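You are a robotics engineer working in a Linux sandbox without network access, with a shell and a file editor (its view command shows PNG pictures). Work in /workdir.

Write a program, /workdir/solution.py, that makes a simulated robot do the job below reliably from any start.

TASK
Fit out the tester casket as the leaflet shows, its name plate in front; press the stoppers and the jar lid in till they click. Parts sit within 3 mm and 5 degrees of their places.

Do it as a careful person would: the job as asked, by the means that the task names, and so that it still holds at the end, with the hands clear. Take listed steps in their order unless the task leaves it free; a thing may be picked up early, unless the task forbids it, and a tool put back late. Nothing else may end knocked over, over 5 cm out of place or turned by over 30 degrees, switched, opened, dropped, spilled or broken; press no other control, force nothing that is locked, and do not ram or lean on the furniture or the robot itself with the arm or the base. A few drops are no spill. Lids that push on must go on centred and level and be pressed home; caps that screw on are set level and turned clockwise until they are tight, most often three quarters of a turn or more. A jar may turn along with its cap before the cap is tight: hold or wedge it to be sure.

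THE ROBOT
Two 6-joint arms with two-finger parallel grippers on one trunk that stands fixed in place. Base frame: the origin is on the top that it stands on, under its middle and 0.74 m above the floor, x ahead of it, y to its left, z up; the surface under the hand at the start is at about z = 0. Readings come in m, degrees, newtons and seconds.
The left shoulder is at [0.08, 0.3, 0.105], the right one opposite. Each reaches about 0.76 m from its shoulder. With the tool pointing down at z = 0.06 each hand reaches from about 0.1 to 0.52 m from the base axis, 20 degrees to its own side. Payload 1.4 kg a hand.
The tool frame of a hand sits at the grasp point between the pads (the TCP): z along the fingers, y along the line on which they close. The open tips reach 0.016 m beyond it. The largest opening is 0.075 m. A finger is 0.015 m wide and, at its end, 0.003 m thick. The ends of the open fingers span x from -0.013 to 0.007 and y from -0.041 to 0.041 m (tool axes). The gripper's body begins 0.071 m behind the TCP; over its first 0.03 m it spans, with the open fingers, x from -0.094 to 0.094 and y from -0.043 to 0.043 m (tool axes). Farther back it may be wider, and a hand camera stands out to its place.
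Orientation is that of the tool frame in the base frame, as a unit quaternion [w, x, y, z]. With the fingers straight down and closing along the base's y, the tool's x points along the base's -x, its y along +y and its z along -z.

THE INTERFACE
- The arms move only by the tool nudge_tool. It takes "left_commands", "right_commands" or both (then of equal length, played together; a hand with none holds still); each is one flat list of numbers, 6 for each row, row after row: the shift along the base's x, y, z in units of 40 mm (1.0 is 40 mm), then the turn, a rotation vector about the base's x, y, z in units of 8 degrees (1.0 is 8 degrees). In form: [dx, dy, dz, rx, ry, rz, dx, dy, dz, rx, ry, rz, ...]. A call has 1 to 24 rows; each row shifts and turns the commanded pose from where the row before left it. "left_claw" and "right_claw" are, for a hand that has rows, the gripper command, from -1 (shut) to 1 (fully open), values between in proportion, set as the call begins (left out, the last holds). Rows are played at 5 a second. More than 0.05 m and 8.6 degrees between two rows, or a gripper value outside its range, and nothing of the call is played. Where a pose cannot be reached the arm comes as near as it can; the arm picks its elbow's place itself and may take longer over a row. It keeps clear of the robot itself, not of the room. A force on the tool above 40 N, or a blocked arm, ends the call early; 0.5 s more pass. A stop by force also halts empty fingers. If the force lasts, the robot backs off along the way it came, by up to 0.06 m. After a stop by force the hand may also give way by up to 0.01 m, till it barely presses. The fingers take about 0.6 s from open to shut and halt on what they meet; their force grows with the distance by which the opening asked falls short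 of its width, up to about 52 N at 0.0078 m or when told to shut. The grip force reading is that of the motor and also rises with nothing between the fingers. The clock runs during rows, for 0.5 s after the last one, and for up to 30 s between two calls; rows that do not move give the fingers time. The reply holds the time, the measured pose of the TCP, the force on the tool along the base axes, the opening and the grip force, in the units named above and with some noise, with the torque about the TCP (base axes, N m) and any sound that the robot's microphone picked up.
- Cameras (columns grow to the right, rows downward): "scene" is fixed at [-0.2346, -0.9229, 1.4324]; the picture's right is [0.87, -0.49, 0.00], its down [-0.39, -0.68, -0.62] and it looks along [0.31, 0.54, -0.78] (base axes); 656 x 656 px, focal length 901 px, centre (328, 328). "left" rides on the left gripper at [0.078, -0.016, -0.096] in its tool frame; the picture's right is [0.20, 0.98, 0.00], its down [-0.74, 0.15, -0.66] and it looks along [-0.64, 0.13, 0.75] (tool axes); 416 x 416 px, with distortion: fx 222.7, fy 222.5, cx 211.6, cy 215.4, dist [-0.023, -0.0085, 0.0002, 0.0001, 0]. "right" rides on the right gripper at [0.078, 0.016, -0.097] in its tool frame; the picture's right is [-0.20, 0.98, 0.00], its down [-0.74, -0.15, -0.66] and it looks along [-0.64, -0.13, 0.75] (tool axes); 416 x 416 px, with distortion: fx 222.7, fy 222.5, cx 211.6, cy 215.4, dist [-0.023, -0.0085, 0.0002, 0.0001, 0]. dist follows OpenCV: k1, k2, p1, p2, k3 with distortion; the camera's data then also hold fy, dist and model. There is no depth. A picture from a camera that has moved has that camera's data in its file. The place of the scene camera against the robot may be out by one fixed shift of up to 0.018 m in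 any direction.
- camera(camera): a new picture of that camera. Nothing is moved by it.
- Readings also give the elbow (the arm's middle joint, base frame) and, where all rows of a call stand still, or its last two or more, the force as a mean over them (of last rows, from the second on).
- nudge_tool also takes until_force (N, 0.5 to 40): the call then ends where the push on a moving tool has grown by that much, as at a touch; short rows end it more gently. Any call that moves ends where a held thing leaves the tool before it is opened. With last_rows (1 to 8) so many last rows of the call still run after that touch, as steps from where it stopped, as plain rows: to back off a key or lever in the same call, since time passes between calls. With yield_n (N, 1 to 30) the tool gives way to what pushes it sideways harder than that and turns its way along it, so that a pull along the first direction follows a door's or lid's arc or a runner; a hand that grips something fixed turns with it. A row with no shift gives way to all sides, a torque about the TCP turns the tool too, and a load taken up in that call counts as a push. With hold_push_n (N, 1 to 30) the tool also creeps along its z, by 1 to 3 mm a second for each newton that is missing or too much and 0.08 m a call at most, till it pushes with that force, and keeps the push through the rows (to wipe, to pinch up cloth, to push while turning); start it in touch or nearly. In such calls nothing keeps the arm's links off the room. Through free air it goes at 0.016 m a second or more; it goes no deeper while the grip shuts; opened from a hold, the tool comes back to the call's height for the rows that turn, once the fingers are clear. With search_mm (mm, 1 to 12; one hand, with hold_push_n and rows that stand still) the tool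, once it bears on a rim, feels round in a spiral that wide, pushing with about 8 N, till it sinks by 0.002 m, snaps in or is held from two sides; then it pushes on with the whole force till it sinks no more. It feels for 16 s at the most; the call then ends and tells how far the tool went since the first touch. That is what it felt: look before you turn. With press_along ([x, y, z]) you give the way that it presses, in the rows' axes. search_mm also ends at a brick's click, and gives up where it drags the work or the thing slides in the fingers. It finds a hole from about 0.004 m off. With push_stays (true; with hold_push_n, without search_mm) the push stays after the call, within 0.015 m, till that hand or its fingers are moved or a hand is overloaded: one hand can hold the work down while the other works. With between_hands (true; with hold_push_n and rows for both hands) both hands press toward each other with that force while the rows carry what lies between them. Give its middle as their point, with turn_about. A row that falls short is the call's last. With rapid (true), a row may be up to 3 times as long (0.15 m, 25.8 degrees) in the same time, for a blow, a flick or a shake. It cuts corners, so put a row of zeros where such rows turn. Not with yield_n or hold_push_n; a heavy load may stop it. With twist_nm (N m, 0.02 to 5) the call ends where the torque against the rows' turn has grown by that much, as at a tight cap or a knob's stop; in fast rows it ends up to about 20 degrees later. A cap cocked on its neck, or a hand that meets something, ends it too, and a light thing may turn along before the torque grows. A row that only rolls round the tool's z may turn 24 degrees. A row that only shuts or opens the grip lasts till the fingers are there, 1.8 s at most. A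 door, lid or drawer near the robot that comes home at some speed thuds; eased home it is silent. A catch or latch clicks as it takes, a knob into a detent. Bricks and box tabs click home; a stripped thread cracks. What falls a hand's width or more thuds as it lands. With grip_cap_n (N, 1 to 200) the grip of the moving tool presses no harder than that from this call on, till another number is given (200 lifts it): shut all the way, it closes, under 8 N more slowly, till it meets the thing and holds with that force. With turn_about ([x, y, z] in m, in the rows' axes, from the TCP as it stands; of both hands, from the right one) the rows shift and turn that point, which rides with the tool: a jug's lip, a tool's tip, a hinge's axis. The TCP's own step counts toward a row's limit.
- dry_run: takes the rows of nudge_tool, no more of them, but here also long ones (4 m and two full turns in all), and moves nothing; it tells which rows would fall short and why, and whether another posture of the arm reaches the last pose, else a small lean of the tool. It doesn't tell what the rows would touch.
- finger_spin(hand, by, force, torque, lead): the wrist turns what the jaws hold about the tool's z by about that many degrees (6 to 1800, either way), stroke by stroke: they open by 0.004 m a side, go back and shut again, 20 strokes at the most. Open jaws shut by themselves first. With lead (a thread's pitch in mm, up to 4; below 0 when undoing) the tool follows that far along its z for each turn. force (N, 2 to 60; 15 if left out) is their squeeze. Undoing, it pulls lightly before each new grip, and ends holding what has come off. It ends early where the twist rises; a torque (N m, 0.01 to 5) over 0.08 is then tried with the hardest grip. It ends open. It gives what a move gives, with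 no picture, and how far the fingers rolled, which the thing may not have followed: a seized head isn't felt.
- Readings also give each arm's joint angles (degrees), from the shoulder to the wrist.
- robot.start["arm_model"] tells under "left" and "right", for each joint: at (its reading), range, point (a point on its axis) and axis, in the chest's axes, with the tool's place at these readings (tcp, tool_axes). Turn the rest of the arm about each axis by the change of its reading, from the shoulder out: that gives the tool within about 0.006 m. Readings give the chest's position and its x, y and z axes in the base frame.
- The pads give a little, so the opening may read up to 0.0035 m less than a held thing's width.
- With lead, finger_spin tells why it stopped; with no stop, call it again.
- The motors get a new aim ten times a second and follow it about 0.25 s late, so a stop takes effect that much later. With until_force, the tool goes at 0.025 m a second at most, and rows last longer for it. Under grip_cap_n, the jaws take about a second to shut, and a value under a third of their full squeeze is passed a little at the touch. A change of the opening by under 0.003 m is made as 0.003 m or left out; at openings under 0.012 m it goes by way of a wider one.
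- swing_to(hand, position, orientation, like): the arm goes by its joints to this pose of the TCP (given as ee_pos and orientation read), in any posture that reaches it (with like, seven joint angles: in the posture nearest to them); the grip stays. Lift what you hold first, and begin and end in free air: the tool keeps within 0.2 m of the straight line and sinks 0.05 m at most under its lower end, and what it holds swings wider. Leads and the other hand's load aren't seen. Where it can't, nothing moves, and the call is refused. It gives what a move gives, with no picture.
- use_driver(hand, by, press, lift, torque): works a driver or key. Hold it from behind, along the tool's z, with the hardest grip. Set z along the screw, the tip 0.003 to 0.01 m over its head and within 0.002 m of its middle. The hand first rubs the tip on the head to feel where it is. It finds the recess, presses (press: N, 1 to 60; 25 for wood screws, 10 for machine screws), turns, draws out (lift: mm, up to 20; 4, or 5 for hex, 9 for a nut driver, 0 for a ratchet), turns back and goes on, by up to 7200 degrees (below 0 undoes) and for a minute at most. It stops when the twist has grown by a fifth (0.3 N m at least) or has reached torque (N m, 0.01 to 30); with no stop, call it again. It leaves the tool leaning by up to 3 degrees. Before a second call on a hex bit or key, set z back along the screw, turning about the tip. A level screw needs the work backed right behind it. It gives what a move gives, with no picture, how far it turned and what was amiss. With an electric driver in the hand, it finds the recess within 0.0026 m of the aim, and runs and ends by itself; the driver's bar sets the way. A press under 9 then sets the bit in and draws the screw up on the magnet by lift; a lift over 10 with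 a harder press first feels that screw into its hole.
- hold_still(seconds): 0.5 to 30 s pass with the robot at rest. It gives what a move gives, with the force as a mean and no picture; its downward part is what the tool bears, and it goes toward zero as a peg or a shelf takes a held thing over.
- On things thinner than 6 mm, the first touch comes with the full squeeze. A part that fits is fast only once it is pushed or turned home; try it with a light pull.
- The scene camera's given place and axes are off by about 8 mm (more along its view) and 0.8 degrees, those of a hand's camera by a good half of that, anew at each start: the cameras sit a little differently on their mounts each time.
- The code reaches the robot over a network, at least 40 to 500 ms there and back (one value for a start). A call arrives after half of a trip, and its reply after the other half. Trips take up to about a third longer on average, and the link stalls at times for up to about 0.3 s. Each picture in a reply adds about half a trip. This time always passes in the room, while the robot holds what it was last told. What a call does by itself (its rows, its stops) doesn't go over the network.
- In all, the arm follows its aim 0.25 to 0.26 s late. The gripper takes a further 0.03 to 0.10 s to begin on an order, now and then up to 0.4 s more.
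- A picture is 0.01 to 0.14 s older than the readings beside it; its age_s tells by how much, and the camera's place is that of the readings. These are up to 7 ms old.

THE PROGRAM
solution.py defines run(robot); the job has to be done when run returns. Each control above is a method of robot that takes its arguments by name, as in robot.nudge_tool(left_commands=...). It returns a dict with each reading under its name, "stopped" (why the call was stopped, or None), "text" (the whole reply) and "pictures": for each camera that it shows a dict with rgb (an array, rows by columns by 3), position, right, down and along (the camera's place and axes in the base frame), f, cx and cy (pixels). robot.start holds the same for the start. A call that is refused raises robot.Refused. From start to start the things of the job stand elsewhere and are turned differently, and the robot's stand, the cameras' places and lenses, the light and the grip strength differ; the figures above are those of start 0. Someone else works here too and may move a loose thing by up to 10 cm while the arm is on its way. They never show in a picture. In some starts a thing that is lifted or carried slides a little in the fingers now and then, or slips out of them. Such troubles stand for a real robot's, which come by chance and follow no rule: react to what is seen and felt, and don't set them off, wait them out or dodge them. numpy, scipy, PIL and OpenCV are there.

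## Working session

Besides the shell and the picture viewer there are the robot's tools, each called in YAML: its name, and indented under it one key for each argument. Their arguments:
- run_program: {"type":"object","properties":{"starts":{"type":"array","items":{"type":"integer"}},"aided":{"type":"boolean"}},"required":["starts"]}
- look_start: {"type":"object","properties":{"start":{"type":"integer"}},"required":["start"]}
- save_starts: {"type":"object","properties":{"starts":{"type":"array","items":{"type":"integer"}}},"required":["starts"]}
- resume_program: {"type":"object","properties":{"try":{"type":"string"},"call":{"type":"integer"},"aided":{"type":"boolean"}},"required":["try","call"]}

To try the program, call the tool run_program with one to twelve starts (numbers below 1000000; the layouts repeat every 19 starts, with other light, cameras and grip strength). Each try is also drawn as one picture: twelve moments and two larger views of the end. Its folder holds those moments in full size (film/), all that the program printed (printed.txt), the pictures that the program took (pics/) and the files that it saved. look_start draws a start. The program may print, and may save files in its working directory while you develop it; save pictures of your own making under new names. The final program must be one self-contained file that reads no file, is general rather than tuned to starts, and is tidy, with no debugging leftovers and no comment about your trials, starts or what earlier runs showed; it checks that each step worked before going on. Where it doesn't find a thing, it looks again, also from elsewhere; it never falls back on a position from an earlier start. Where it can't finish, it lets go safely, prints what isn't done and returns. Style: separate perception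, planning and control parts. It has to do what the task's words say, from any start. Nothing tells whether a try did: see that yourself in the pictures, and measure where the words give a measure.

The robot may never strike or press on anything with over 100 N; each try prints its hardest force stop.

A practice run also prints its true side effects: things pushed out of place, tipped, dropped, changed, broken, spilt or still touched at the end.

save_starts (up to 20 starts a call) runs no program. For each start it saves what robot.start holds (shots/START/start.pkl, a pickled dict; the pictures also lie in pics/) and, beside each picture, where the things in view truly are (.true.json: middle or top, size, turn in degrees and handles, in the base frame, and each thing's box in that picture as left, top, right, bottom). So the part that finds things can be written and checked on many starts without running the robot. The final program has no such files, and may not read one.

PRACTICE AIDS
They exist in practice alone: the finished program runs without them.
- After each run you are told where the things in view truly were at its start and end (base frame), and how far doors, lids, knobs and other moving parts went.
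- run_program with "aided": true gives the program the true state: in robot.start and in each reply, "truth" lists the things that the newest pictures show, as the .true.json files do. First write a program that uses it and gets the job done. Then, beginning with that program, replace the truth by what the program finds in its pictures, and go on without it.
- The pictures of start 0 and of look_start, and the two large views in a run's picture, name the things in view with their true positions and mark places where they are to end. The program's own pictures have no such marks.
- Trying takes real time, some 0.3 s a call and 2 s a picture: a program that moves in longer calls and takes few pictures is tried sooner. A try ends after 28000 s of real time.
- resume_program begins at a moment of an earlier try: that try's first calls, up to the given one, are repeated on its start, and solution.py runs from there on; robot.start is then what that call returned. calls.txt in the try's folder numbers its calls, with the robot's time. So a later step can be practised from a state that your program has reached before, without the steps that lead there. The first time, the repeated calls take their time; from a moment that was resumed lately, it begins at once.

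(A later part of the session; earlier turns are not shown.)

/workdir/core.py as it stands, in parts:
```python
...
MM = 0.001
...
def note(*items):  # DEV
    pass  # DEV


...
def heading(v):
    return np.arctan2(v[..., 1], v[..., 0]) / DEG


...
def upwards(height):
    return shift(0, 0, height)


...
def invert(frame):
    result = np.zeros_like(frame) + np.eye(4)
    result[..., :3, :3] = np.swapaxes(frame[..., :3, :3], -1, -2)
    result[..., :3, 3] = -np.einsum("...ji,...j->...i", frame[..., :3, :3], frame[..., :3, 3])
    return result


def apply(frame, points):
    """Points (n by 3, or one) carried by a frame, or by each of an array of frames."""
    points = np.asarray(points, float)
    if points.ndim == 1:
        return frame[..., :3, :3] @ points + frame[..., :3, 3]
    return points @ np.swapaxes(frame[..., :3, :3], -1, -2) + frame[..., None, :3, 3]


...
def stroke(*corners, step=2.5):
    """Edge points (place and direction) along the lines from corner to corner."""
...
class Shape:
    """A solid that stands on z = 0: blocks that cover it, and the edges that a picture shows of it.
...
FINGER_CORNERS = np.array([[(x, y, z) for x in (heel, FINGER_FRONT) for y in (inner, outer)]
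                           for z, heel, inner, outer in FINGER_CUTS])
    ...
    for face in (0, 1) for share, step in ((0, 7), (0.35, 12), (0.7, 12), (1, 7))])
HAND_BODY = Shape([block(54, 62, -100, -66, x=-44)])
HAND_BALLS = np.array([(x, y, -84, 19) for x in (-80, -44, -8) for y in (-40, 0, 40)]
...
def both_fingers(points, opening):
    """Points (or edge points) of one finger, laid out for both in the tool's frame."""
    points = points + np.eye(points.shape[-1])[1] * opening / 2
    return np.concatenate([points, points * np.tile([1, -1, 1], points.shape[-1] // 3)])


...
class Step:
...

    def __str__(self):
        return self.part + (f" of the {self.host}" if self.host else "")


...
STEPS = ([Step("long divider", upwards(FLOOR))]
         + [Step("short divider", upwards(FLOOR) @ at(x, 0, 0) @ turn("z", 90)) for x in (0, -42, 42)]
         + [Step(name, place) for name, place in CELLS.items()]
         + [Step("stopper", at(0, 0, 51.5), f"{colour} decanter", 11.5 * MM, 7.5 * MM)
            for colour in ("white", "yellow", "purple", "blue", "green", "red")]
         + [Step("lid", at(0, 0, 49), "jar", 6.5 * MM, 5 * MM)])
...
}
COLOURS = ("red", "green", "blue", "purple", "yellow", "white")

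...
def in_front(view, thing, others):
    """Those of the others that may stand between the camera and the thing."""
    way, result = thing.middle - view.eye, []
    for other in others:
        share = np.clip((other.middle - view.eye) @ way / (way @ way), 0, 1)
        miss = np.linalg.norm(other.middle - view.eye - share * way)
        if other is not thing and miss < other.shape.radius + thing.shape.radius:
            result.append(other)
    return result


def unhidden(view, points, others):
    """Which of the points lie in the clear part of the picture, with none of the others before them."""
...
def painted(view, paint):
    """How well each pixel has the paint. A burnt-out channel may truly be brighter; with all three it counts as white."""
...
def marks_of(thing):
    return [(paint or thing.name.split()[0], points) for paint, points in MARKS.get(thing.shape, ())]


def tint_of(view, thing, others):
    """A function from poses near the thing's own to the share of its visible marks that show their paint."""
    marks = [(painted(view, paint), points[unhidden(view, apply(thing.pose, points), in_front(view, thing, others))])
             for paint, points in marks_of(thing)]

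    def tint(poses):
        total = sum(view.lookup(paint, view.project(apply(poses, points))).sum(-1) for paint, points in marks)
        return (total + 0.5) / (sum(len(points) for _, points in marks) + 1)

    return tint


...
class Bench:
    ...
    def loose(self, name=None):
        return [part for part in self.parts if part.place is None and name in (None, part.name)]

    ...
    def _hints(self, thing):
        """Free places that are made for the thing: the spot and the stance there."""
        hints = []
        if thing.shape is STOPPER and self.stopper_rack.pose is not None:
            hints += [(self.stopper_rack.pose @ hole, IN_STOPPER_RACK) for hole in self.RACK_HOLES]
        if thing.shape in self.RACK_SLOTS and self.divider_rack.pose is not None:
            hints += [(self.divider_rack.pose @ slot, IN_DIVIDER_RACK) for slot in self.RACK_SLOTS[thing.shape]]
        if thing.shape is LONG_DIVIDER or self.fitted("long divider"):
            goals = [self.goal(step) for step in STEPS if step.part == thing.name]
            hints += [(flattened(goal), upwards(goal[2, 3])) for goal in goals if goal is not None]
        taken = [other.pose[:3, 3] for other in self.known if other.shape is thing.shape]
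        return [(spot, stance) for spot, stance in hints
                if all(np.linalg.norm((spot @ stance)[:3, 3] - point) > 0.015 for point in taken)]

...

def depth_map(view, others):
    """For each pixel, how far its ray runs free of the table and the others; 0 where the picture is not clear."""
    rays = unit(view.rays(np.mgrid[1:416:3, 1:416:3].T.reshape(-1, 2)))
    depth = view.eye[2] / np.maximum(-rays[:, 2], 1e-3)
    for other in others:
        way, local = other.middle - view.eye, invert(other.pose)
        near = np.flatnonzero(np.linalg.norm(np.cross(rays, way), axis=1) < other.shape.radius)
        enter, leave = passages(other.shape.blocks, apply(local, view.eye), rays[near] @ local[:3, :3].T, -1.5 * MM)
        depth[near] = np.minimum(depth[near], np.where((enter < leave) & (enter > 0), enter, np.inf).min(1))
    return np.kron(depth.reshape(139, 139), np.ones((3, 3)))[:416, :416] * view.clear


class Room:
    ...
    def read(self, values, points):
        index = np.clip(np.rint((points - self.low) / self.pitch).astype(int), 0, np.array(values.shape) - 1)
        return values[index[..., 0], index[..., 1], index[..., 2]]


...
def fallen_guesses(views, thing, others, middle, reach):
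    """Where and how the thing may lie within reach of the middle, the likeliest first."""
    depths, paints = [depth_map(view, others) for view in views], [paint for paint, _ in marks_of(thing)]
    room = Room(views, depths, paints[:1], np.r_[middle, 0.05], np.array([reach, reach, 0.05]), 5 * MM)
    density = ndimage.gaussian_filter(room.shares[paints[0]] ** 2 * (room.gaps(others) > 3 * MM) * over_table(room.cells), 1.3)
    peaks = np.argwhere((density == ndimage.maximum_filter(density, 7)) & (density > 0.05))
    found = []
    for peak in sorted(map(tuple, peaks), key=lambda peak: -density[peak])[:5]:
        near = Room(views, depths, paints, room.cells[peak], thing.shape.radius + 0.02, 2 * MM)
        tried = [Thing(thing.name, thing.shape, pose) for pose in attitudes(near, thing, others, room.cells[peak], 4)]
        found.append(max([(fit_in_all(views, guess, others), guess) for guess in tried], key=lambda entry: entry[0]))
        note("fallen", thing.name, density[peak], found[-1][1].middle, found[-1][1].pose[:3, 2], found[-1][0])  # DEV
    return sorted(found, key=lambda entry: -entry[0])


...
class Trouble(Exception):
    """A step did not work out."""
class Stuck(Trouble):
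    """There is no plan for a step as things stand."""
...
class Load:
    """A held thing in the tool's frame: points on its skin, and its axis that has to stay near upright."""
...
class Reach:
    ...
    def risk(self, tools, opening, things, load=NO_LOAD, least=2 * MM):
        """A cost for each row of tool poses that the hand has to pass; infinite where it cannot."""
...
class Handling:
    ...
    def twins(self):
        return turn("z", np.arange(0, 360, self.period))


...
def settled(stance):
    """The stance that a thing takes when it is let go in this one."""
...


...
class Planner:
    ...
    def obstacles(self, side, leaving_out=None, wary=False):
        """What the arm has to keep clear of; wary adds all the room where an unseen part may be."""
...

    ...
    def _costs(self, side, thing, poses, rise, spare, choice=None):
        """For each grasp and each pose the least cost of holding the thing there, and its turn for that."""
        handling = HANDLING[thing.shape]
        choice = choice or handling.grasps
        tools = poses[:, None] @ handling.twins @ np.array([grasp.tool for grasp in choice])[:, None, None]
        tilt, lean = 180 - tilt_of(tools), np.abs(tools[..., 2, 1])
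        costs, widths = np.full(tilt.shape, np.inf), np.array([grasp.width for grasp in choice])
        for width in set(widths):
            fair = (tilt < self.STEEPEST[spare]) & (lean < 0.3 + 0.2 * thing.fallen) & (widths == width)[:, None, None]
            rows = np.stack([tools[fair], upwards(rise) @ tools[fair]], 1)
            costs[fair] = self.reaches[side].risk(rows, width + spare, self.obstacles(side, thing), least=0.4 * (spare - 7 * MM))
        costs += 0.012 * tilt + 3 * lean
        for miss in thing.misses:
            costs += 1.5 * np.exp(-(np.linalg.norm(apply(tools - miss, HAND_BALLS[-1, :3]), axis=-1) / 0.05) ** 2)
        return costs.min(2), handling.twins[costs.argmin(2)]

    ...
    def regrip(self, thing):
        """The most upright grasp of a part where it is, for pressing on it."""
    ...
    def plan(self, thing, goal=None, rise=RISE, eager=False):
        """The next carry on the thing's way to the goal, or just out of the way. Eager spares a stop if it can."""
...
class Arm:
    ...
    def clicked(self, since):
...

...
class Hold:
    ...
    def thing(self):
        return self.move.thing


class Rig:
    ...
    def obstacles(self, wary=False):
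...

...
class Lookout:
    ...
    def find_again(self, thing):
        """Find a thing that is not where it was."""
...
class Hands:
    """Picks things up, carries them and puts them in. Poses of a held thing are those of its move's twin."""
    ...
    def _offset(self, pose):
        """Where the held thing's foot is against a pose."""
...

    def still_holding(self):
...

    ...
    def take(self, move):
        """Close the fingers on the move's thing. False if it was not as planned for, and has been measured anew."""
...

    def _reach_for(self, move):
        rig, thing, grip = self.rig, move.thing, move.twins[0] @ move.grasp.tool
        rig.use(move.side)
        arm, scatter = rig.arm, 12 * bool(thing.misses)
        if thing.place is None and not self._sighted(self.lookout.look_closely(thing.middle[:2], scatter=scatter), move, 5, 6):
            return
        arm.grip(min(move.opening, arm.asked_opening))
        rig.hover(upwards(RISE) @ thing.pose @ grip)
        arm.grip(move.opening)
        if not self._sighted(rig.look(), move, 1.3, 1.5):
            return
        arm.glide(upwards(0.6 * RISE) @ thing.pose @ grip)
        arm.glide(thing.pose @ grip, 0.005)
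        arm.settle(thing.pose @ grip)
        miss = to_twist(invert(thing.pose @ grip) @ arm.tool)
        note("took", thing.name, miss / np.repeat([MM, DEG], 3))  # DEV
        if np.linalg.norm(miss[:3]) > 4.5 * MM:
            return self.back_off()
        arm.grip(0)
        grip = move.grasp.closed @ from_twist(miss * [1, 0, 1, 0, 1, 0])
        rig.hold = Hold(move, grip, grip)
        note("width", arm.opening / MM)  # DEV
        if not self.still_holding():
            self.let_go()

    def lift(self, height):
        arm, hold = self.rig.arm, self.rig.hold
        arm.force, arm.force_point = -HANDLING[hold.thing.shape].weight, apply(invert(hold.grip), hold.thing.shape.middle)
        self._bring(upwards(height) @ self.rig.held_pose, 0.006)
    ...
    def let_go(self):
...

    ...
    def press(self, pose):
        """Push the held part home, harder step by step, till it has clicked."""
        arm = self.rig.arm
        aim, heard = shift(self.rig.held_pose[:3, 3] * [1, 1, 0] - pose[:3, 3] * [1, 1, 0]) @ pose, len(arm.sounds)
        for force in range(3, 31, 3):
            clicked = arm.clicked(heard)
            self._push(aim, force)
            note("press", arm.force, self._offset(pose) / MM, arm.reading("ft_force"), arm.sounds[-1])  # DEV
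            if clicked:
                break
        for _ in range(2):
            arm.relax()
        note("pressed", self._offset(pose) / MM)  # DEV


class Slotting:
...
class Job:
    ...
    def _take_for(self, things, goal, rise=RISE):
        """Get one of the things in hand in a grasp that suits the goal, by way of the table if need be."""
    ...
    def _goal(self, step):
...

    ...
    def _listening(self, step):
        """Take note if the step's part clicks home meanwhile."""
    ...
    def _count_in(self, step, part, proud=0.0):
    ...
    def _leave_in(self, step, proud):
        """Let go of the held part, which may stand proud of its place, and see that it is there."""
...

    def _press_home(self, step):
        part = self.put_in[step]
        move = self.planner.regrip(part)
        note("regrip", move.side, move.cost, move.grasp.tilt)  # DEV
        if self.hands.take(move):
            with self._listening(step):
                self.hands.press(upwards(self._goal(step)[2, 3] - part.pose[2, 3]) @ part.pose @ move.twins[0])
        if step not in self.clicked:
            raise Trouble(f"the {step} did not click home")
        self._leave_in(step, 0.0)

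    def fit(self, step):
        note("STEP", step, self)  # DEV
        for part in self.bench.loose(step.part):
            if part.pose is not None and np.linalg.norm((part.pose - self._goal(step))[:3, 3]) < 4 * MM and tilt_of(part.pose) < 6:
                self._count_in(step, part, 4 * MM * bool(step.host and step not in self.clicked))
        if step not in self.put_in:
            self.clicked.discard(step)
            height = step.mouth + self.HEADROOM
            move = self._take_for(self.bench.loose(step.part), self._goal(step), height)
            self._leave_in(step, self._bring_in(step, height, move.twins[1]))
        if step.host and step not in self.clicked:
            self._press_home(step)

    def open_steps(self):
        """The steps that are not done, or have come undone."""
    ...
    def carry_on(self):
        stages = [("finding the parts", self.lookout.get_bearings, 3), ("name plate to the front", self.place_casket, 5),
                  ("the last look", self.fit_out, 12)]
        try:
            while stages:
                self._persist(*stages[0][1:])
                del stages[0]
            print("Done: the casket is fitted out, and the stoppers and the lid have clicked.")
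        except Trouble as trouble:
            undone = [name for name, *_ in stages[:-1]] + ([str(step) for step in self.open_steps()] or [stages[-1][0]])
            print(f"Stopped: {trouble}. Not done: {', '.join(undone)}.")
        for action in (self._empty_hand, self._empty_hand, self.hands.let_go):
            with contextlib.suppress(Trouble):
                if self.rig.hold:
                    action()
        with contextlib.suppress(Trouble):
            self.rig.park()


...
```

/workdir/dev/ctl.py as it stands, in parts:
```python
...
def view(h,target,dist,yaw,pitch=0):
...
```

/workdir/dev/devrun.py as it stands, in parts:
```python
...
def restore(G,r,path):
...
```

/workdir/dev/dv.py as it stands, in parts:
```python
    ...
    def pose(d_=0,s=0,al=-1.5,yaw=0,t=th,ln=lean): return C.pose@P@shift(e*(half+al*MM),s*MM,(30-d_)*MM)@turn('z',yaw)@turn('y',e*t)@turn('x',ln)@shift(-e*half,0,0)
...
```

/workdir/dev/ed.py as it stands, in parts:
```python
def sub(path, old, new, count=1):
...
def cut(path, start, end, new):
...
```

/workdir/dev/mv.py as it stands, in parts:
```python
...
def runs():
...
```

```bash
cd /workdir; for r in runs/02[5-9]* runs/030*; do [ -f $r/log.txt ] || continue; awk -v r=${r#runs/} '/STEP lid/{f=1} /STEP last/{f=0} f&&/plan lid/{s=s" "$4} f&&/entered/{s=s" "$3$4","$6} f&&/ grip lid/{s=s" G"$4"/"$7","$8} END{print r,s}' $r/log.txt; done | sed 's/\[//g; s/\]//g' | cut -c1-260
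```

```text
025_start101  left G0.80/-1.2,0.2 0.1-1.0,4.64
025_start102  right G0.84/-0.2,0.1 0.6-0.2,4.02
025_start103  left G0.76/-0.2,-0.2 0.4-0.0,4.57
025_start104  left G0.76/0.0,0.1 -0.6-2.1,0.33 -1.70.6,4.31
025_start105  left G0.95/0.8,-0.2 -0.51.6,0.61 -0.71.3,0.83 -0.91.4,0.89 -1.1-1.1,4.15
025_start106  left G0.79/-1.2,-0.1 0.20.1,3.58
025_start107  right G0.82/1.3,0.4 1.3-0.0,4.05
025_start108  left G0.94/-0.4,0.0 0.7-0.7,3.60
025_start109 
025_start110  right G0.84/-0.2,-0.0 0.71.3,4.03
026_start111  left G0.91/-0.2,-0.1 -0.1-0.9,4.14
026_start112  left G0.95/1.9,-0.1 0.5-0.7,4.37
026_start113  left G0.82/-0.5,-0.1 -0.9-0.2,4.00
026_start114  left G0.79/0.5,-0.1 0.5-0.5,4.12
026_start115 
026_start116  left G0.70/1.0,-0.0 -0.10.5,4.90
026_start117  left G0.96/0.9,-0.1 -0.62.0,0.33 0.5-1.5,3.34
026_start118  left G0.91/1.5,-0.1 -2.61.3,3.35
026_start119 
026_start128  left G0.84/-0.3,0.3 -0.11.0,0.75 0.6-1.9,4.07
027_start115 
027_start119 
027_start129  right G0.76/0.1,0.2 0.2-0.2,4.32
027_start130  left G0.96/0.6,-0.2 -0.8-1.4,4.14
027_start131  left G0.84/0.5,-0.1 0.8-0.6,3.81
027_start132 
027_start133 
027_start134 
027_start135 
027_start136 
027_start137 
027_start138 
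028_start115  left G0.80/0.5,-0.1 0.2-0.0,4.43
028_start119  left G0.86/0.3,-0.1 1.2-0.7,4.03
028_start132  left G0.89/1.3,-0.3 -1.1-0.1,4.37
028_start133  left G0.82/1.2,0.1 -0.2-0.6,3.36
028_start134  left G0.77/0.3,-0.0 0.5-0.6,4.31
028_start135  left G0.80/-0.1,0.4 -1.1-0.3,4.30
028_start136  left G0.80/0.1,-0.2 1.0-0.5,3.85
028_start137  left left G0.95/-0.2,-0.0 0.2-0.4,4.05
028_start138 
028_start139  left G0.93/0.1,-0.2 0.60.7,4.60
029_start138  left G0.74/1.5,-0.0 -0.1-1.1,0.55 -0.10.8,0.62 1.30.7,0.64 -2.1-1.6,4.23
029_start140  right G0.95/0.1,-0.1 0.21.4,4.19
029_start141  left G0.69/0.2,-0.0 -0.2-1.2,4.43
029_start142 
029_start143  left G0.73/0.4,-0.2 -0.2-0.5,4.34
029_start144  left G0.77/0.7,-0.1 0.30.5,4.63
029_start145  right G0.84/0.5,0.2 0.30.1,3.88
029_start146  left G0.95/0.4,0.0 0.2-0.8,4.11
029_start147  left G0.79/-0.4,-0.0 0.4-1.4,4.44
029_start148  right G0.93/1.6,0.3 0.1-2.6,3.32
030_start142  left G0.82/0.3,-0.2 0.00.1,0.80 -0.1-1.0,0.59 -0.93.4,0.85 1.40.9,0.57 -2.0-0.9,0.84 0.0-1.8,0.78 -2.81.7,5.10
030_start149  left G0.90/0.1,-0.0 0.2-0.3,2.35 -0.10.0,3.43
030_start150  left G0.75/-0.2,0.0 -1.30.7,1.74 -0.1-1.0,1.47 0.70.6,1.32 -2.0-3.0,1.31 1.6-2.1,1.22 -0.01.9,1.22 -2.3-0.1,1.84 G0.71/-0.0,0.2 -0.6-0.9,1.01 -0.11.2,0.97 0.8-1.7,1.06 -2.30.6,1.65 1.1-0.3,0.76 -2.4-3.1,1.00 -1.45.0,0.81 G0.86/0.7,0.1 -0.2-2.7,0.
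030_start151  left G0.82/1.3,-0.1 -0.30.2,4.09
030_start152  left G0.78/-0.4,0.0 0.0-0.2,3.76
030_start153 
030_start154  left G0.67/0.5,-0.4 -0.9-0.4,3.09
030_start155  left G0.91/0.2,-0.1 0.2-1.5,0.43 0.30.5,0.50 -1.7-1.3,3.68
030_start156  left G0.62/-0.2,-0.1 0.7-0.3,3.86
030_start157  left G0.75/-0.0,0.3 0.3-1.5,4.16
```

```bash
cd /workdir; awk '{n=$1+0; if (n>=1060 && n<=1300) print}' runs/030_start150/log.txt | grep -v " sound " | cut -c1-200 | head -70
```

```text
1060 pressed [-0.8 -0.2 -0.9]
1064 measure casket 0.87 0.50 101 [-1.0 1.9 -1.8] [-0.008 -0.018 -0.224] |T [0.205 0.011 0.021] -89 0
1064 measure stopper 0.74 0.81 61 [0.3 0.8 1.4] [0.139 -0.053 0.000] |T [0.226 0.030 0.079] -76 0;[0.224 -0.009 0.079] -2 0;[0.183 0.033 0.079] 2 0
1064 in stopper of the red decanter [-0.8 0.3 1.4]
1064 STEP lid of the jar (t 1938 cpu 140)
1064 plan lid left 0.61 True tilt 0.00 0.00 [0.463 0.387] [0.226 -0.049]
1067 measure lid 0.93 0.98 91 [-1.2 -1.0 0.2] [-0.024 0.051 0.001]
1072 measure lid 0.83 0.97 95 [-0.2 -1.4 0.6] [0.018 -0.041 0.000]
1078 took lid [-0.4 -0.4 0.3 0.1 -0.0 0.0]
1079 width 11.30
1084 grip lid 0.75 0.62 59 [-0.2 0.0 0.4 0.0 0.0 -0.0]
1084 measure casket 0.78 0.50 223 [-0.5 -0.3 1.0] [0.064 0.125 0.064] |T [0.205 0.011 0.021] -89 0
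1084 measure jar 0.88 0.85 122 [-1.2 -0.4 0.0] [0.226 0.195 0.001] |T [0.226 -0.051 0.038] 27 0
1104 entered [-1.3 0.7 5.1] 1.74
1112 entered [-0.1 -1.0 5.5] 1.47
1123 entered [0.7 0.6 5.3] 1.32
1134 entered [-2.0 -3.0 5.7] 1.31
1145 entered [1.6 -2.1 5.5] 1.22
1154 entered [-0.0 1.9 5.5] 1.22
1162 entered [-2.3 -0.1 5.1] 1.84
1163 TROUBLE the lid did not go in
1168 grip lid 0.71 0.62 58 [-0.0 0.2 0.4 0.0 0.2 -0.0]
1168 measure casket 0.86 0.50 224 [0.009 0.361 -0.393] [-0.135 -0.022 -0.028] |T [0.205 0.011 0.021] -89 0
1168 measure jar 0.86 0.89 138 [0.595 -0.388 0.025] [-0.038 -0.080 0.000] |T [0.227 -0.051 0.038] 27 0
1188 entered [-0.6 -0.9 5.9] 1.01
1196 entered [-0.1 1.2 5.9] 0.97
1207 entered [0.8 -1.7 6.0] 1.06
1218 entered [-2.3 0.6 5.2] 1.65
1229 entered [1.1 -0.3 6.0] 0.76
1237 entered [-2.4 -3.1 6.0] 1.00
1245 entered [-1.4 5.0 5.9] 0.81
1246 TROUBLE the lid did not go in
1251 grip lid 0.86 0.63 57 [0.7 0.1 1.3 0.0 0.2 0.0]
1251 measure casket 0.85 0.50 224 [0.571 0.222 0.318] [-0.037 0.028 0.149] |T [0.205 0.011 0.021] -89 0
1251 measure jar 0.89 0.90 131 [0.8 0.1 -0.4] [0.000 0.021 -0.000] |T [0.228 -0.051 0.038] 26 0
1271 entered [-0.2 -2.7 6.2] 0.78
1279 entered [-0.3 -0.4 5.7] 1.23
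1290 entered [1.8 -1.1 5.9] 0.91
```

```bash
cd /workdir; cat build.py dev/resume.py dev/pres.py; sed -n 60,192p src/c_vision.py
```

```text
import glob,sys
txt='\n\n'.join(open(f).read().rstrip()+'\n' for f in sorted(glob.glob('/workdir/src/*.py')))
open('/workdir/core.py','w').write(txt)
if 'final' in sys.argv:
    import re
    out=''.join(l for l in txt.splitlines(True) if not l.rstrip().endswith('# DEV'))
    out=re.sub(r'\n{4,}','\n\n\n',out)
else:
    # development build: the same code plus logging and recording
    out=txt+'\n\nimport sys;sys.path.insert(0,"/workdir/dev")\nimport devrun\nrun=devrun.wrap(globals(),%r)\n'%(sys.argv[1:],)
open('/workdir/solution.py','w').write(out)
"""present/absent fits of the parts in the casket -> /tmp/pres.pkl"""
import sys,os,glob,pickle;sys.path[:0]=['/workdir','/workdir/dev']
import numpy as np,rec,devrun,core as C,multiprocessing as mp
def one(run):
    L=[l.split(' ',1) for l in open(f'/workdir/runs/{run}/log.txt').read().splitlines() if l[:1].isdigit()];L=[(int(a),b) for a,b in L]
    stop=min([n for n,l in L if l.startswith('LOST') and abs(float(l.split('[')[1].split()[0])-.21)<.04 and abs(float(l.split('[')[1].split()[1]))<.1 and n>300]+[9999])
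    grips={n for n,l in L if l.startswith('grip')};ns=sorted({n for n,l in L if l.startswith('measure casket') and n<=stop}-grips)
    start={};done={}
    for s in C.STEPS[4:]:
        start[s]=min([n for n,l in L if l.startswith(f'STEP {s} (')]+[9999]);done[s]=min([n for n,l in L if l.startswith(f'in {s} [')]+[9999])
    ns=[n for n in ns if n>=start[C.STEPS[4]]][::2];r=rec.Replay(run);out=[];states=sorted(glob.glob(f'/workdir/runs/{run}/state*.pkl'))
    for n in ns:
        job,_=devrun.restore(vars(C),r,[p for p in states if int(p[-8:-4])<=n][-1].split('/runs/')[1]);b=job.bench;arm=job.rig.arms[r.log[n][1]['camera']];arm.force=0
        for i in range(n-8,n):
            if r.log[i][0]!='camera': arm._take(r.log[i][2])
        r.n=n-1;v=arm.look();cas=b.casket;parts={}
        for s in C.STEPS[4:]:
            pl=(C.CELLS[s.host] if s.host else np.eye(4))@s.place;have=[p for p in b.parts if p.place is not None and p.name==s.part and np.linalg.norm((p.place-pl)[:3,3])<.01]
            parts[s]=have[0] if have else C.Thing(s.part,next(p.shape for p in b.parts if p.name==s.part),cas.pose@pl,C.upwards(pl[2,3]),pl)
        others=[t for t in b.known if (t.place is not None and 'divider' in t.name) or t is cas]+[parts[s] for s in parts if done[s]<=n]
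        f=C.measure(v,cas,others,2,1)
        if not f.holds: continue
        for t in others+list(parts.values()): t.pose=f.pose if t is cas else f.pose@t.place
        for s,p in parts.items():
            host=next((h for h in parts if h.part==s.host),None);cover=next((h for h in parts if h.host==s.part),None)
            if start[s]<n<done[s] or (host and done[host]>n) or (cover and start[cover]<n<done[cover]): continue
            g=C.measure(v,p,others,1.2,2);out.append((run,n,p.name,done[s]<=n,bool(cover and done[cover]<=n),g.support,g.tint,g.count,C.unit(v.eye-p.middle)[2],g.surprise))
    return out
if __name__=='__main__':
    runs=[d.split('/')[-1] for a in sys.argv[1:] for d in sorted(glob.glob(f'/workdir/runs/{a}*'))]
    with mp.Pool(2) as p: R=sum(p.map(one,runs,1),[])
    pickle.dump(R,open('/tmp/pres.pkl','wb'));print(len(R))
        """The pixels that a convex body covers."""
        mask = np.zeros(self.clear.shape, np.uint8)
        points = points[unit(points - self.eye) @ self.pose[:3, 2] > 0.1]
        if len(points):
            hull = cv2.convexHull(np.rint(self.project(points)).astype(np.int32))
            cv2.polylines(cv2.fillPoly(mask, [hull], 1), [hull], True, 1, 2 * margin + 1)
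        return mask > 0

    def cover_hand(self, tool, opening):
        for piece in both_fingers(np.concatenate([FINGER_CORNERS[:-1], FINGER_CORNERS[1:]], 1) * MM, opening):
            self.clear &= ~self.outline(apply(tool, piece), 2)
        self.clear &= ~self.outline(apply(tool, HAND_BODY.corners), 4)
        self.clear[345:] = False

    def edge_distances(self):
        """For each direction, the distance of every pixel from an edge that runs that way, in eighths of a pixel."""
        if self._distances is None:
            image = cv2.GaussianBlur(np.log(self.smooth + self.dim), (0, 0), 0.6)
            gx, gy = cv2.Sobel(image, cv2.CV_32F, 1, 0) / 8, cv2.Sobel(image, cv2.CV_32F, 0, 1) / 8
            even, odd = (gx * gx - gy * gy).mean(2), 2 * (gx * gy).mean(2)
            angle, strength = np.arctan2(odd, even) / 2, np.sqrt(np.hypot(even, odd))
            rows, columns = np.indices(angle.shape, np.float32)
            ridge = strength > 0.03
            for sign in (1, -1):
                ridge &= strength >= cv2.remap(strength, columns + sign * np.cos(angle),
                                               rows + sign * np.sin(angle), cv2.INTER_LINEAR)
            layers = [ridge & (np.cos(2 * (angle - k * np.pi / self.DIRECTIONS)) > 0.8) for k in range(self.DIRECTIONS)]
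            distances = np.stack([cv2.distanceTransform((~layer).astype(np.uint8), cv2.DIST_L2, 3) for layer in layers])
            self._distances = np.minimum(8 * distances + 0.5, 255).astype(np.uint8)
        return self._distances


@dataclass
class Fit:
    """A model laid on a picture."""

    pose: np.ndarray
    information: np.ndarray  # what the picture alone tells about a twist of the pose
    support: float  # the share of the visible edge points that lie on an edge
    count: int  # how many edge points were visible
    surprise: float  # how far the pose is from the expected one, in standard deviations
    tint: float = 1.0  # how well the colours inside the edges are the thing's

    @property
    def merit(self):
        """Near 1 for a thing that is plainly there, under 0.5 for one that is not."""
        return self.support * min(1.0, self.count / 22) * min(1.0, self.tint / 0.35)

    @property
    def holds(self):
        """Whether a thing that was expected is there; many edges outweigh a colour that gloss or shade has changed."""
        return self.merit > 0.5 or (self.support > 0.72 and self.count > 100)


NO_FIT = Fit(np.eye(4), np.zeros((6, 6)), 0.0, 0, 0.0)


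def edge_pixels(view, edges, poses):
    """Where edge points fall in the picture, and the edges' normals there."""
    pixels = view.project(apply(poses, edges[:, :3]))
    along = unit(view.project(apply(poses, edges[:, :3] + 2e-4 * edges[:, 3:6])) - pixels)
    return pixels, along[..., ::-1] * [-1, 1]


def rough_scores(view, edges, poses, blur):
    """How well each of many poses puts the edges on like-directed edges of the picture."""
    pixels, normals = edge_pixels(view, edges, poses)
    layer = np.rint(heading(normals) / 180 * view.DIRECTIONS).astype(int) % view.DIRECTIONS
    index = np.clip(np.rint(pixels), 0, len(view.clear) - 1).astype(int)
    near = np.exp(-0.5 * (np.arange(256) / (8 * blur)) ** 2)[view.edge_distances()[layer, index[..., 1], index[..., 0]]]
    return np.where(view.clear[index[..., 1], index[..., 0]], near, 0.35).mean(-1)


def seek_edges(view, pixels, normals, reach):
    """Offsets along the normals to the likeliest edge, and its contrast."""
    steps = np.arange(-reach - 1, reach + 1.01, 0.5)
    line = pixels[:, None] + steps[:, None] * normals[:, None]
    sideways = (normals[:, ::-1] * [1, -1])[:, None]
    profile = view.colours(np.stack([line - sideways, line, line + sideways], 2)).mean(2)
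    change = profile[:, 2:] - profile[:, :-2]
    slope = np.linalg.norm(change, axis=-1)
    contrast = np.linalg.norm(change / (profile[:, 1:-1] + view.dim), axis=-1)[:, 1:-1]
    before, middle, after = slope[:, :-2], slope[:, 1:-1], slope[:, 2:]
    contrast = contrast * ((middle >= before) & (middle > after))
    offsets = steps[2:-2] + 0.25 * (before - after) / np.minimum(before - 2 * middle + after, -1e-6)
    best = np.arange(len(pixels)), (np.sqrt(contrast) * np.exp(-0.5 * (steps[2:-2] / reach) ** 2)).argmax(1)
    return np.clip(offsets[best], -reach - 1, reach + 1), contrast[best]


def refine(view, model, expected, covariance, start=None, reaches=(3, 2, 1.5, 1.5)):
    """Pull a model onto the picture's edges. model(pose) gives its visible edge points."""
    twist = np.zeros(6) if start is None else start.copy()
    stiffness = np.linalg.inv(covariance)
    nudges = np.vstack([np.zeros(6), 1e-5 * np.eye(6)])
    for reach in reaches:
        pose = expected @ from_twist(twist)
        edges = model(pose)
        edges = edges[view.lookup(view.clear, view.project(apply(pose, edges[:, :3])))]
        if len(edges) < 8:
            return Fit(expected, np.zeros((6, 6)), 0.0, len(edges), 0.0)
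        pixels, normals = edge_pixels(view, edges, pose)
        offsets, contrast = seek_edges(view, pixels, normals, reach)
        found = pixels + offsets[:, None] * normals
        trust = np.clip(contrast / 0.08 - 0.4, 0, 1) * min(1.0, 60 / len(edges)) / (reach / 3) ** 2
        for _ in range(3):
            trial = view.project(apply(expected @ from_twist(twist + nudges), edges[:, :3]))
            misses = ((trial - found) * normals).sum(-1)
            slopes = (misses[1:] - misses[0]).T / 1e-5
            weights = trust / (1 + (misses[0] * 2.5 / reach) ** 2) ** 2
            information = slopes.T @ (slopes * weights[:, None])
            twist -= np.linalg.solve(information + stiffness, slopes.T @ (weights * misses[0]) + stiffness @ twist)
    support = np.mean((np.abs(misses[0]) < 0.8) & (contrast > 0.05))
    return Fit(expected @ from_twist(twist), information, support, len(edges), np.sqrt(twist @ stiffness @ twist))


def locate(view, model, expected, covariance, tint=None, samples=2400, keep=4):
    """Search all round the expected pose, then refine the best few guesses. tint(poses) rates their colours."""
    edges = model(expected)
    if len(edges) < 8:
        return Fit(expected, np.zeros((6, 6)), 0.0, 0, 0.0)
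    edges = edges[np.linspace(0, len(edges) - 1, min(80, len(edges))).astype(int)]
    random, root = np.random.default_rng(0), np.linalg.cholesky(covariance)
    guesses = np.zeros((1, 6))
    for scatter, blur, share in ((1.2, 2.2, 1.0), (0.3, 1.5, 0.5), (0.1, 1.2, 0.25)):
        guesses = np.repeat(guesses, int(samples * share) // len(guesses), 0)
        guesses = guesses + scatter * random.normal(size=guesses.shape)
        poses = expected @ from_twist(guesses @ root.T)
        scores = rough_scores(view, edges, poses, blur) + (0.4 * tint(poses) if tint else 0)
        guesses = guesses[np.argsort(0.003 * (guesses**2).sum(1) - scores)[:30]]
    fits = [refine(view, model, expected, covariance, start) for start in [*(guesses[:keep] @ root.T), None]]
    for fit in fits if tint else ():
        fit.tint = tint(fit.pose)
    return max(fits, key=lambda fit: fit.support * min(1.0, fit.count / 30) + 0.4 * fit.tint - 0.004 * fit.surprise**2)cat: dev/resume.py: No such file or directory
```

```bash
cd /workdir; export OMP_NUM_THREADS=1 OPENBLAS_NUM_THREADS=1; awk '{n=$1+0; if (n>=1290 && n<=1330) print}' runs/030_start150/log.txt | grep -v " sound " | cut -c1-200 | head -12; grep -h "grip lid" runs/030*/log.txt runs/029*/log.txt | cut -c1-80 | head -30; python3 dev/show.py 030_start150 1084 1072 1251:0 1251:2
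```

```text
1290 entered [1.8 -1.1 5.9] 0.91
1301 entered [-2.2 1.6 2.6] 3.65
1305 measure casket 0.79 0.50 233 [-0.348 0.174 -0.245] [0.166 0.005 0.082] |T [0.205 0.011 0.021] -89 0
1305 measure lid 0.89 0.98 95 [0.359 -0.009 0.166] [-0.174 -0.064 -0.000]
1305 in lid of the jar [0.0 0.4 3.0]
1305 regrip right 0.53 0.00
1311 measure lid 0.85 0.98 98 [1.1 -0.9 -0.7] [-0.129 0.159 -0.002]
1315 took lid [0.1 0.4 0.3 0.0 -0.1 -0.0]
1316 width 11.30
1317 press 3 [-0.7 1.4 1.5] [-0.7 -2.0 6.7] 
1318 press 6 [-1.2 1.7 1.9] [-1.7 -3.8 6.7] 
1319 press 9 [-1.8 1.7 1.9] [0.5 0.2 13.9] 
1015 grip lid 0.82 0.83 56 [0.3 -0.2 -0.3 -0.0 -0.0 0.0]
1031 grip lid 0.90 0.82 58 [0.1 -0.0 -0.1 0.0 -0.0 0.0]
1084 grip lid 0.75 0.62 59 [-0.2 0.0 0.4 0.0 0.0 -0.0]
1168 grip lid 0.71 0.62 58 [-0.0 0.2 0.4 0.0 0.2 -0.0]
1251 grip lid 0.86 0.63 57 [0.7 0.1 1.3 0.0 0.2 0.0]
1083 grip lid 0.82 0.81 55 [1.3 -0.1 0.2 -0.0 -0.1 0.0]
1091 grip lid 0.78 0.68 55 [-0.4 0.0 0.3 -0.1 0.2 0.0]
1068 grip lid 0.67 0.83 54 [0.5 -0.4 -0.4 0.1 -0.1 -0.1]
1073 grip lid 0.91 0.53 58 [0.2 -0.1 -0.9 -0.0 -0.1 -0.0]
1055 grip lid 0.62 0.81 55 [-0.2 -0.1 -0.3 0.0 -0.1 -0.0]
1063 grip lid 0.75 0.77 55 [-0.0 0.3 0.6 -0.0 0.2 0.0]
1064 grip lid 0.74 0.74 58 [1.5 -0.0 0.3 -0.0 -0.0 0.0]
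1072 grip lid 0.95 0.71 56 [0.1 -0.1 0.6 -0.2 -0.0 -0.0]
1017 grip lid 0.69 0.81 58 [0.2 -0.0 1.0 -0.1 0.0 -0.0]
1031 grip lid 0.73 0.67 56 [0.4 -0.2 0.4 0.0 -0.1 0.0]
1129 grip lid 0.77 0.79 56 [0.7 -0.1 0.6 -0.0 -0.1 -0.0]
1078 grip lid 0.84 0.71 58 [0.5 0.2 -0.7 0.0 -0.2 -0.0]
1039 grip lid 0.95 0.71 56 [0.4 0.0 0.1 -0.0 -0.0 -0.0]
1045 grip lid 0.79 0.74 57 [-0.4 -0.0 0.5 0.0 -0.0 0.0]
1115 grip lid 0.93 0.75 55 [1.6 0.3 0.3 0.0 0.0 0.0]
```

View /workdir/v/a.png

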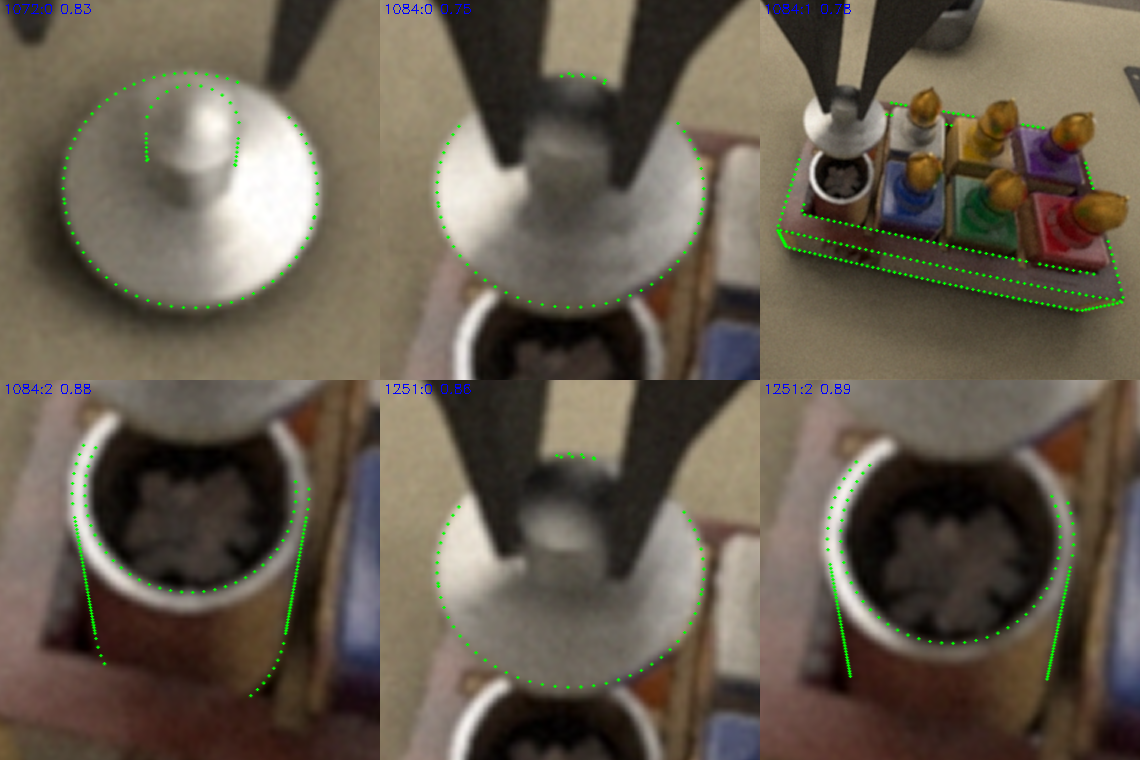

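```bash
cd /workdir; export OMP_NUM_THREADS=1 OPENBLAS_NUM_THREADS=1; cp core.py /tmp/core_old.py; cat > /tmp/e1.py <<'E'
import sys;sys.path.insert(0,'/workdir/dev')
from ed import sub,cut
sub('b_shapes.py','HAND_BODY = Shape(','FINGER_HEEL = stroke(*FINGER_CORNERS[1:, 0], step=5)[:, :3]\nHAND_BODY = Shape(')
sub('h_grasp.py','''            costs[fair] = self.reaches[side].risk(rows, width + spare, self.obstacles(side, thing), least=0.4 * (spare - 7 * MM))
        costs += 0.012 * tilt + 3 * lean
''','''            shut = Load(both_fingers(FINGER_HEEL, width - 1.5 * MM))
            costs[fair] = self.reaches[side].risk(rows, width + spare, self.obstacles(side, thing), shut, 0.4 * (spare - 7 * MM))
        costs += 0.012 * tilt + 0.2 * np.maximum(tilt - 50, 0) + 3 * lean
''')
sub('e_bench.py','''COLOURS = ("red",''','''LOOK_ALIKES = {"stopper": "yellow decanter"}  # what passes for a part's paint when it is seen behind that part
COLOURS = ("red",''')
sub('e_bench.py','''    """A function from poses near the thing's own to the share of its visible marks that show their paint."""
    marks = [(painted(view, paint), points[unhidden(view, apply(thing.pose, points), in_front(view, thing, others))])
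             for paint, points in marks_of(thing)]
''','''    """A function from poses near the thing's own to the share of its telling marks that show their paint."""
    before, alike = in_front(view, thing, others), [other for other in others if other.name == LOOK_ALIKES.get(thing.name)]

    def telling(points):
        return unhidden(view, points, before) & unhidden(view, 2 * points - view.eye, alike)

    marks = [(painted(view, paint), points[telling(apply(thing.pose, points))]) for paint, points in marks_of(thing)]
''')
sub('f_find.py','for step in STEPS if step.part == thing.name]','for step in STEPS if step.part == thing.name and step.host != LOOK_ALIKES.get(step.part, "")]')
sub('f_lost.py','''def depth_map(view, others):
    """For each pixel, how far its ray runs free of the table and the others; 0 where the picture is not clear."""''','''def depth_map(view, others, alike):
    """For each pixel, how far its ray runs free of the table and the others; 0 where it is not clear or meets what is named alike."""''')
sub('f_lost.py','''    for other in others:
        way, local = other.middle''','''    for other in sorted(others, key=lambda other: other.name == alike):
        way, local = other.middle''')
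sub('f_lost.py','''        depth[near] = np.minimum(depth[near], np.where((enter < leave) & (enter > 0), enter, np.inf).min(1))
''','''        hits = np.where((enter < leave) & (enter > 0), enter, np.inf).min(1)
        depth[near] = np.where(hits < depth[near], 0 if other.name == alike else hits, depth[near])
''')
sub('f_lost.py','''    depths, paints = [depth_map(view, others) for view in views], [paint for paint, _ in marks_of(thing)]
''','''    depths = [depth_map(view, others, LOOK_ALIKES.get(thing.name)) for view in views]
    paints = [paint for paint, _ in marks_of(thing)]
''')
sub('p_hand.py','''        if not self.still_holding():
            self.let_go()

    def lift''','''        if not self.still_holding():
            self.let_go()
            if thing.place is not None:
                self.lookout.find_again(thing)

    def lift''')
sub('p_hand.py','''        """Push the held part home, harder step by step, till it has clicked."""''','''        """Push the held part home, harder step by step, till it has clicked; gives how far it still stands proud."""''')
sub('p_hand.py','''        note("pressed", self._offset(pose) / MM)  # DEV
''','''        note("pressed", self._offset(pose) / MM)  # DEV
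        return self._offset(pose)[2]
''')
cut('q_job.py','    def _press_home(self, step):','    def fit(self, step):','''    def _press_home(self, step):
        """Take the part from above and press it in. One that stays on the rim counts as loose again."""
        part = self.put_in[step]
        move = self.planner.regrip(part)
        note("regrip", move.side, move.cost, move.grasp.tilt)  # DEV
        if not self.hands.take(move):
            raise Trouble(f"the {step} was not taken hold of")
        with self._listening(step):
            proud = self.hands.press(upwards(self._goal(step)[2, 3] - part.pose[2, 3]) @ part.pose @ move.twins[0])
        if step not in self.clicked:
            part.place = part.place if proud < step.mouth - Hands.SUNK else None
            raise Trouble(f"the {step} did not click home")
        self._leave_in(step, 0.0)

''')
sub('q_job.py','''            move = self._take_for(self.bench.loose(step.part), self._goal(step), height)
''','''            move = self._take_for(self.bench.loose(step.part), upwards(step.catch) @ self._goal(step), height - step.catch)
''')
sub('q_job.py','self._count_in(step, part, 4 * MM * bool(step.host and step not in self.clicked))','self._count_in(step, part, step.catch * (step not in self.clicked))')
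sub('q_job.py','self.fit_out, 12)','self.fit_out, 20)')
sub('b_shapes.py','''    def __str__(self):
        return self.part''','''    @property
    def catch(self):
        """How far above its place the part stands before it is pressed home."""
        return 4 * MM if self.host else 0.0

    def __str__(self):
        return self.part''')
E
cat dev/ed.py; python3 /tmp/e1.py; python3 build.py; sed -n '/def _press_home/,/def open_steps/p' src/q_job.py; cat dev/mv.py | head -30
```

```text
def sub(path, old, new, count=1):
    path='/workdir/src/'+path
    s=open(path).read(); assert s.count(old)>=1,(path,old); open(path,'w').write(s.replace(old,new,count))
def cut(path, start, end, new):
    path='/workdir/src/'+path
    s=open(path).read(); a=s.index(start); b=s.index(end,a) if end else len(s); open(path,'w').write(s[:a]+new+s[b:])
    def _press_home(self, step):
        """Take the part from above and press it in. One that stays on the rim counts as loose again."""
        part = self.put_in[step]
        move = self.planner.regrip(part)
        note("regrip", move.side, move.cost, move.grasp.tilt)  # DEV
        if not self.hands.take(move):
            raise Trouble(f"the {step} was not taken hold of")
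        with self._listening(step):
            proud = self.hands.press(upwards(self._goal(step)[2, 3] - part.pose[2, 3]) @ part.pose @ move.twins[0])
        if step not in self.clicked:
            part.place = part.place if proud < step.mouth - Hands.SUNK else None
            raise Trouble(f"the {step} did not click home")
        self._leave_in(step, 0.0)

    def fit(self, step):
        note("STEP", step, self)  # DEV
        for part in self.bench.loose(step.part):
            if part.pose is not None and np.linalg.norm((part.pose - self._goal(step))[:3, 3]) < 4 * MM and tilt_of(part.pose) < 6:
                self._count_in(step, part, step.catch * (step not in self.clicked))
        if step not in self.put_in:
            self.clicked.discard(step)
            height = step.mouth + self.HEADROOM
            move = self._take_for(self.bench.loose(step.part), upwards(step.catch) @ self._goal(step), height - step.catch)
            self._leave_in(step, self._bring_in(step, height, move.twins[1]))
        if step.host and step not in self.clicked:
            self._press_home(step)

    def open_steps(self):
"""mv.py part(0/1) n [full]: can the planner take parts that someone has moved by 5-10 cm"""
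import sys,glob,time,pickle;sys.path[:0]=['/workdir','/workdir/dev']
import numpy as np,devrun,core as C
class R: pass
def runs():
    best={}
    for d in sorted(glob.glob('/workdir/runs/02[2-9]_start*')+glob.glob('/workdir/runs/03*_start*')):
        try: L=open(d+'/log.txt').read()
        except Exception: continue
        if 'STEP last look' in L and '023_' not in d and '022_' not in d: best[int(d.split('start')[1])%19]=d.split('/')[-1]
    return best
def steps(run):
    seen=set()
    for l in open(f'/workdir/runs/{run}/log.txt'):
        if ' STEP ' in l:
            n=l.split(' STEP ')[1].split(' (t')[0]
            if n not in seen: seen.add(n);yield n,int(l.split()[0])
def chain(job,th,goal,rise):
    seq=[]
    try:
        for i in range(6):
            m=job.planner.plan(th,goal,rise,i>0);seq.append('%d/%s'%(m.grasp.tilt,'G' if m.stance is None else '%d'%C.tilt_of(m.stance)))
            if m.stance is None: break
            th.stance,th.fallen=C.settled(m.stance),False;th.pose=m.end@C.invert(m.stance)@th.stance
    except C.Stuck: seq.append('STUCK')
    return seq
if __name__=='__main__':
    half,n=int(sys.argv[1]),int(sys.argv[2]);tot=0;bad=[];t0=time.time()
    for lay,run in sorted(runs().items())[half::2]:
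        rng=np.random.default_rng(lay)
```

```bash
cd /workdir; export OMP_NUM_THREADS=1 OPENBLAS_NUM_THREADS=1; cat > dev/cmp.py <<'E'
"""cmp.py CORE runs... : first plan of each step with that core"""
import sys,glob,time,importlib.util;sys.path[:0]=['/workdir','/workdir/dev']
import numpy as np,devrun
sp=importlib.util.spec_from_file_location('core',sys.argv[1]);C=importlib.util.module_from_spec(sp);sys.modules['core']=C;sp.loader.exec_module(C)
class R: pass
for run in sys.argv[2:]:
    seen=set()
    for l in open(f'/workdir/runs/{run}/log.txt'):
        if ' STEP ' not in l or 'casket' in l or 'last' in l: continue
        job,_=devrun.restore(vars(C),R(),f'{run}/state%04d.pkl'%int(l.split()[0]));st=job.open_steps()[0]
        if st in seen or st in job.put_in: continue
        seen.add(st);c=getattr(st,'catch',0);goal=C.upwards(c)@job._goal(st);rise=st.mouth+.02-c;seq=[];t=time.time()
        things=[t for t in job.bench.loose(st.part) if t.pose is not None]
        try:
            for i in range(4):
                for th in things:
                    try: m=job.planner.plan(th,goal,rise,i>0);break
                    except C.Stuck: pass
                else: raise C.Stuck()
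                tool=m.end@m.twins[1]@m.grasp.tool
                seq.append('%s%d:%.1f'%(m.side[0],m.grasp.tilt,m.cost)+('@%d'%C.heading(tool[:3,0]) if m.stance is None else ''))
                if m.stance is None: break
                th.stance,th.fallen=C.settled(m.stance),False;th.pose=m.end@C.invert(m.stance)@th.stance;things=[th]+[t for t in things if t is not th]
        except C.Stuck: seq.append('STUCK')
        print(run[9:],str(st).replace(' of the ',':').replace(' decanter','').replace(' ','_')+str(C.STEPS.index(st)),' '.join(seq),flush=True)
E
R="030_start150 030_start151 030_start152 030_start153 030_start154 029_start145 029_start147"
python3 dev/cmp.py /tmp/core_old.py $R > /tmp/c_old.txt 2>&1 & python3 dev/cmp.py core.py $R > /tmp/c_new.txt 2>&1; wait; python3 - <<'E'
a=open('/tmp/c_old.txt').read().splitlines();b=open('/tmp/c_new.txt').read().splitlines()
import re
print(len(a),len(b))
for x,y in zip(a,b):
    if re.sub(r':\d+\.\d','',x)!=re.sub(r':\d+\.\d','',y): print(x,' -> ',y.split(' ',2)[2])
E
```

```text
128 128
150 stopper:yellow13 l105:6.0 l44:3.1@-131  ->  l105:5.1 r44:2.4@153
150 stopper:green16 r89:4.3 r44:2.4@148  ->  r90:4.1 l44:2.1@-121
151 stopper:green16 r75:5.5 l44:2.8@-152  ->  r75:4.8 l44:2.1@-121
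152 stopper:yellow13 r90:4.6 l44:2.5@-134  ->  r90:4.1 l44:2.0@-119
152 stopper:green16 r89:4.8 l44:2.8@-150  ->  r89:4.0 l44:2.0@-120
153 stopper:yellow13 l59:3.4@-138  ->  r90:4.2 l44:2.2@-138
154 stopper:yellow13 r105:5.9 l44:3.2@-122  ->  r89:5.5 r44:2.4@147
154 stopper:purple14 r89:4.4 l44:2.5@-121  ->  r44:2.4@149
145 stopper:yellow13 r90:4.8 l44:2.8@-134  ->  r90:4.3 l44:2.3@-119
145 stopper:green16 r105:5.5 l44:3.0@-106  ->  r105:4.5 l44:2.1@-121
145 stopper:red17 r75:4.7 l44:2.2@0  ->  r75:4.5 l44:2.0@-121
147 stopper:white12 l90:5.2 r44:2.5@119  ->  l90:4.8 r44:2.1@134
147 stopper:purple14 r90:4.1 l44:2.1@-15  ->  r90:3.9 l44:2.0@0
147 stopper:green16 l89:4.2 l44:2.1@0  ->  l89:4.2 l44:2.1@-105
```

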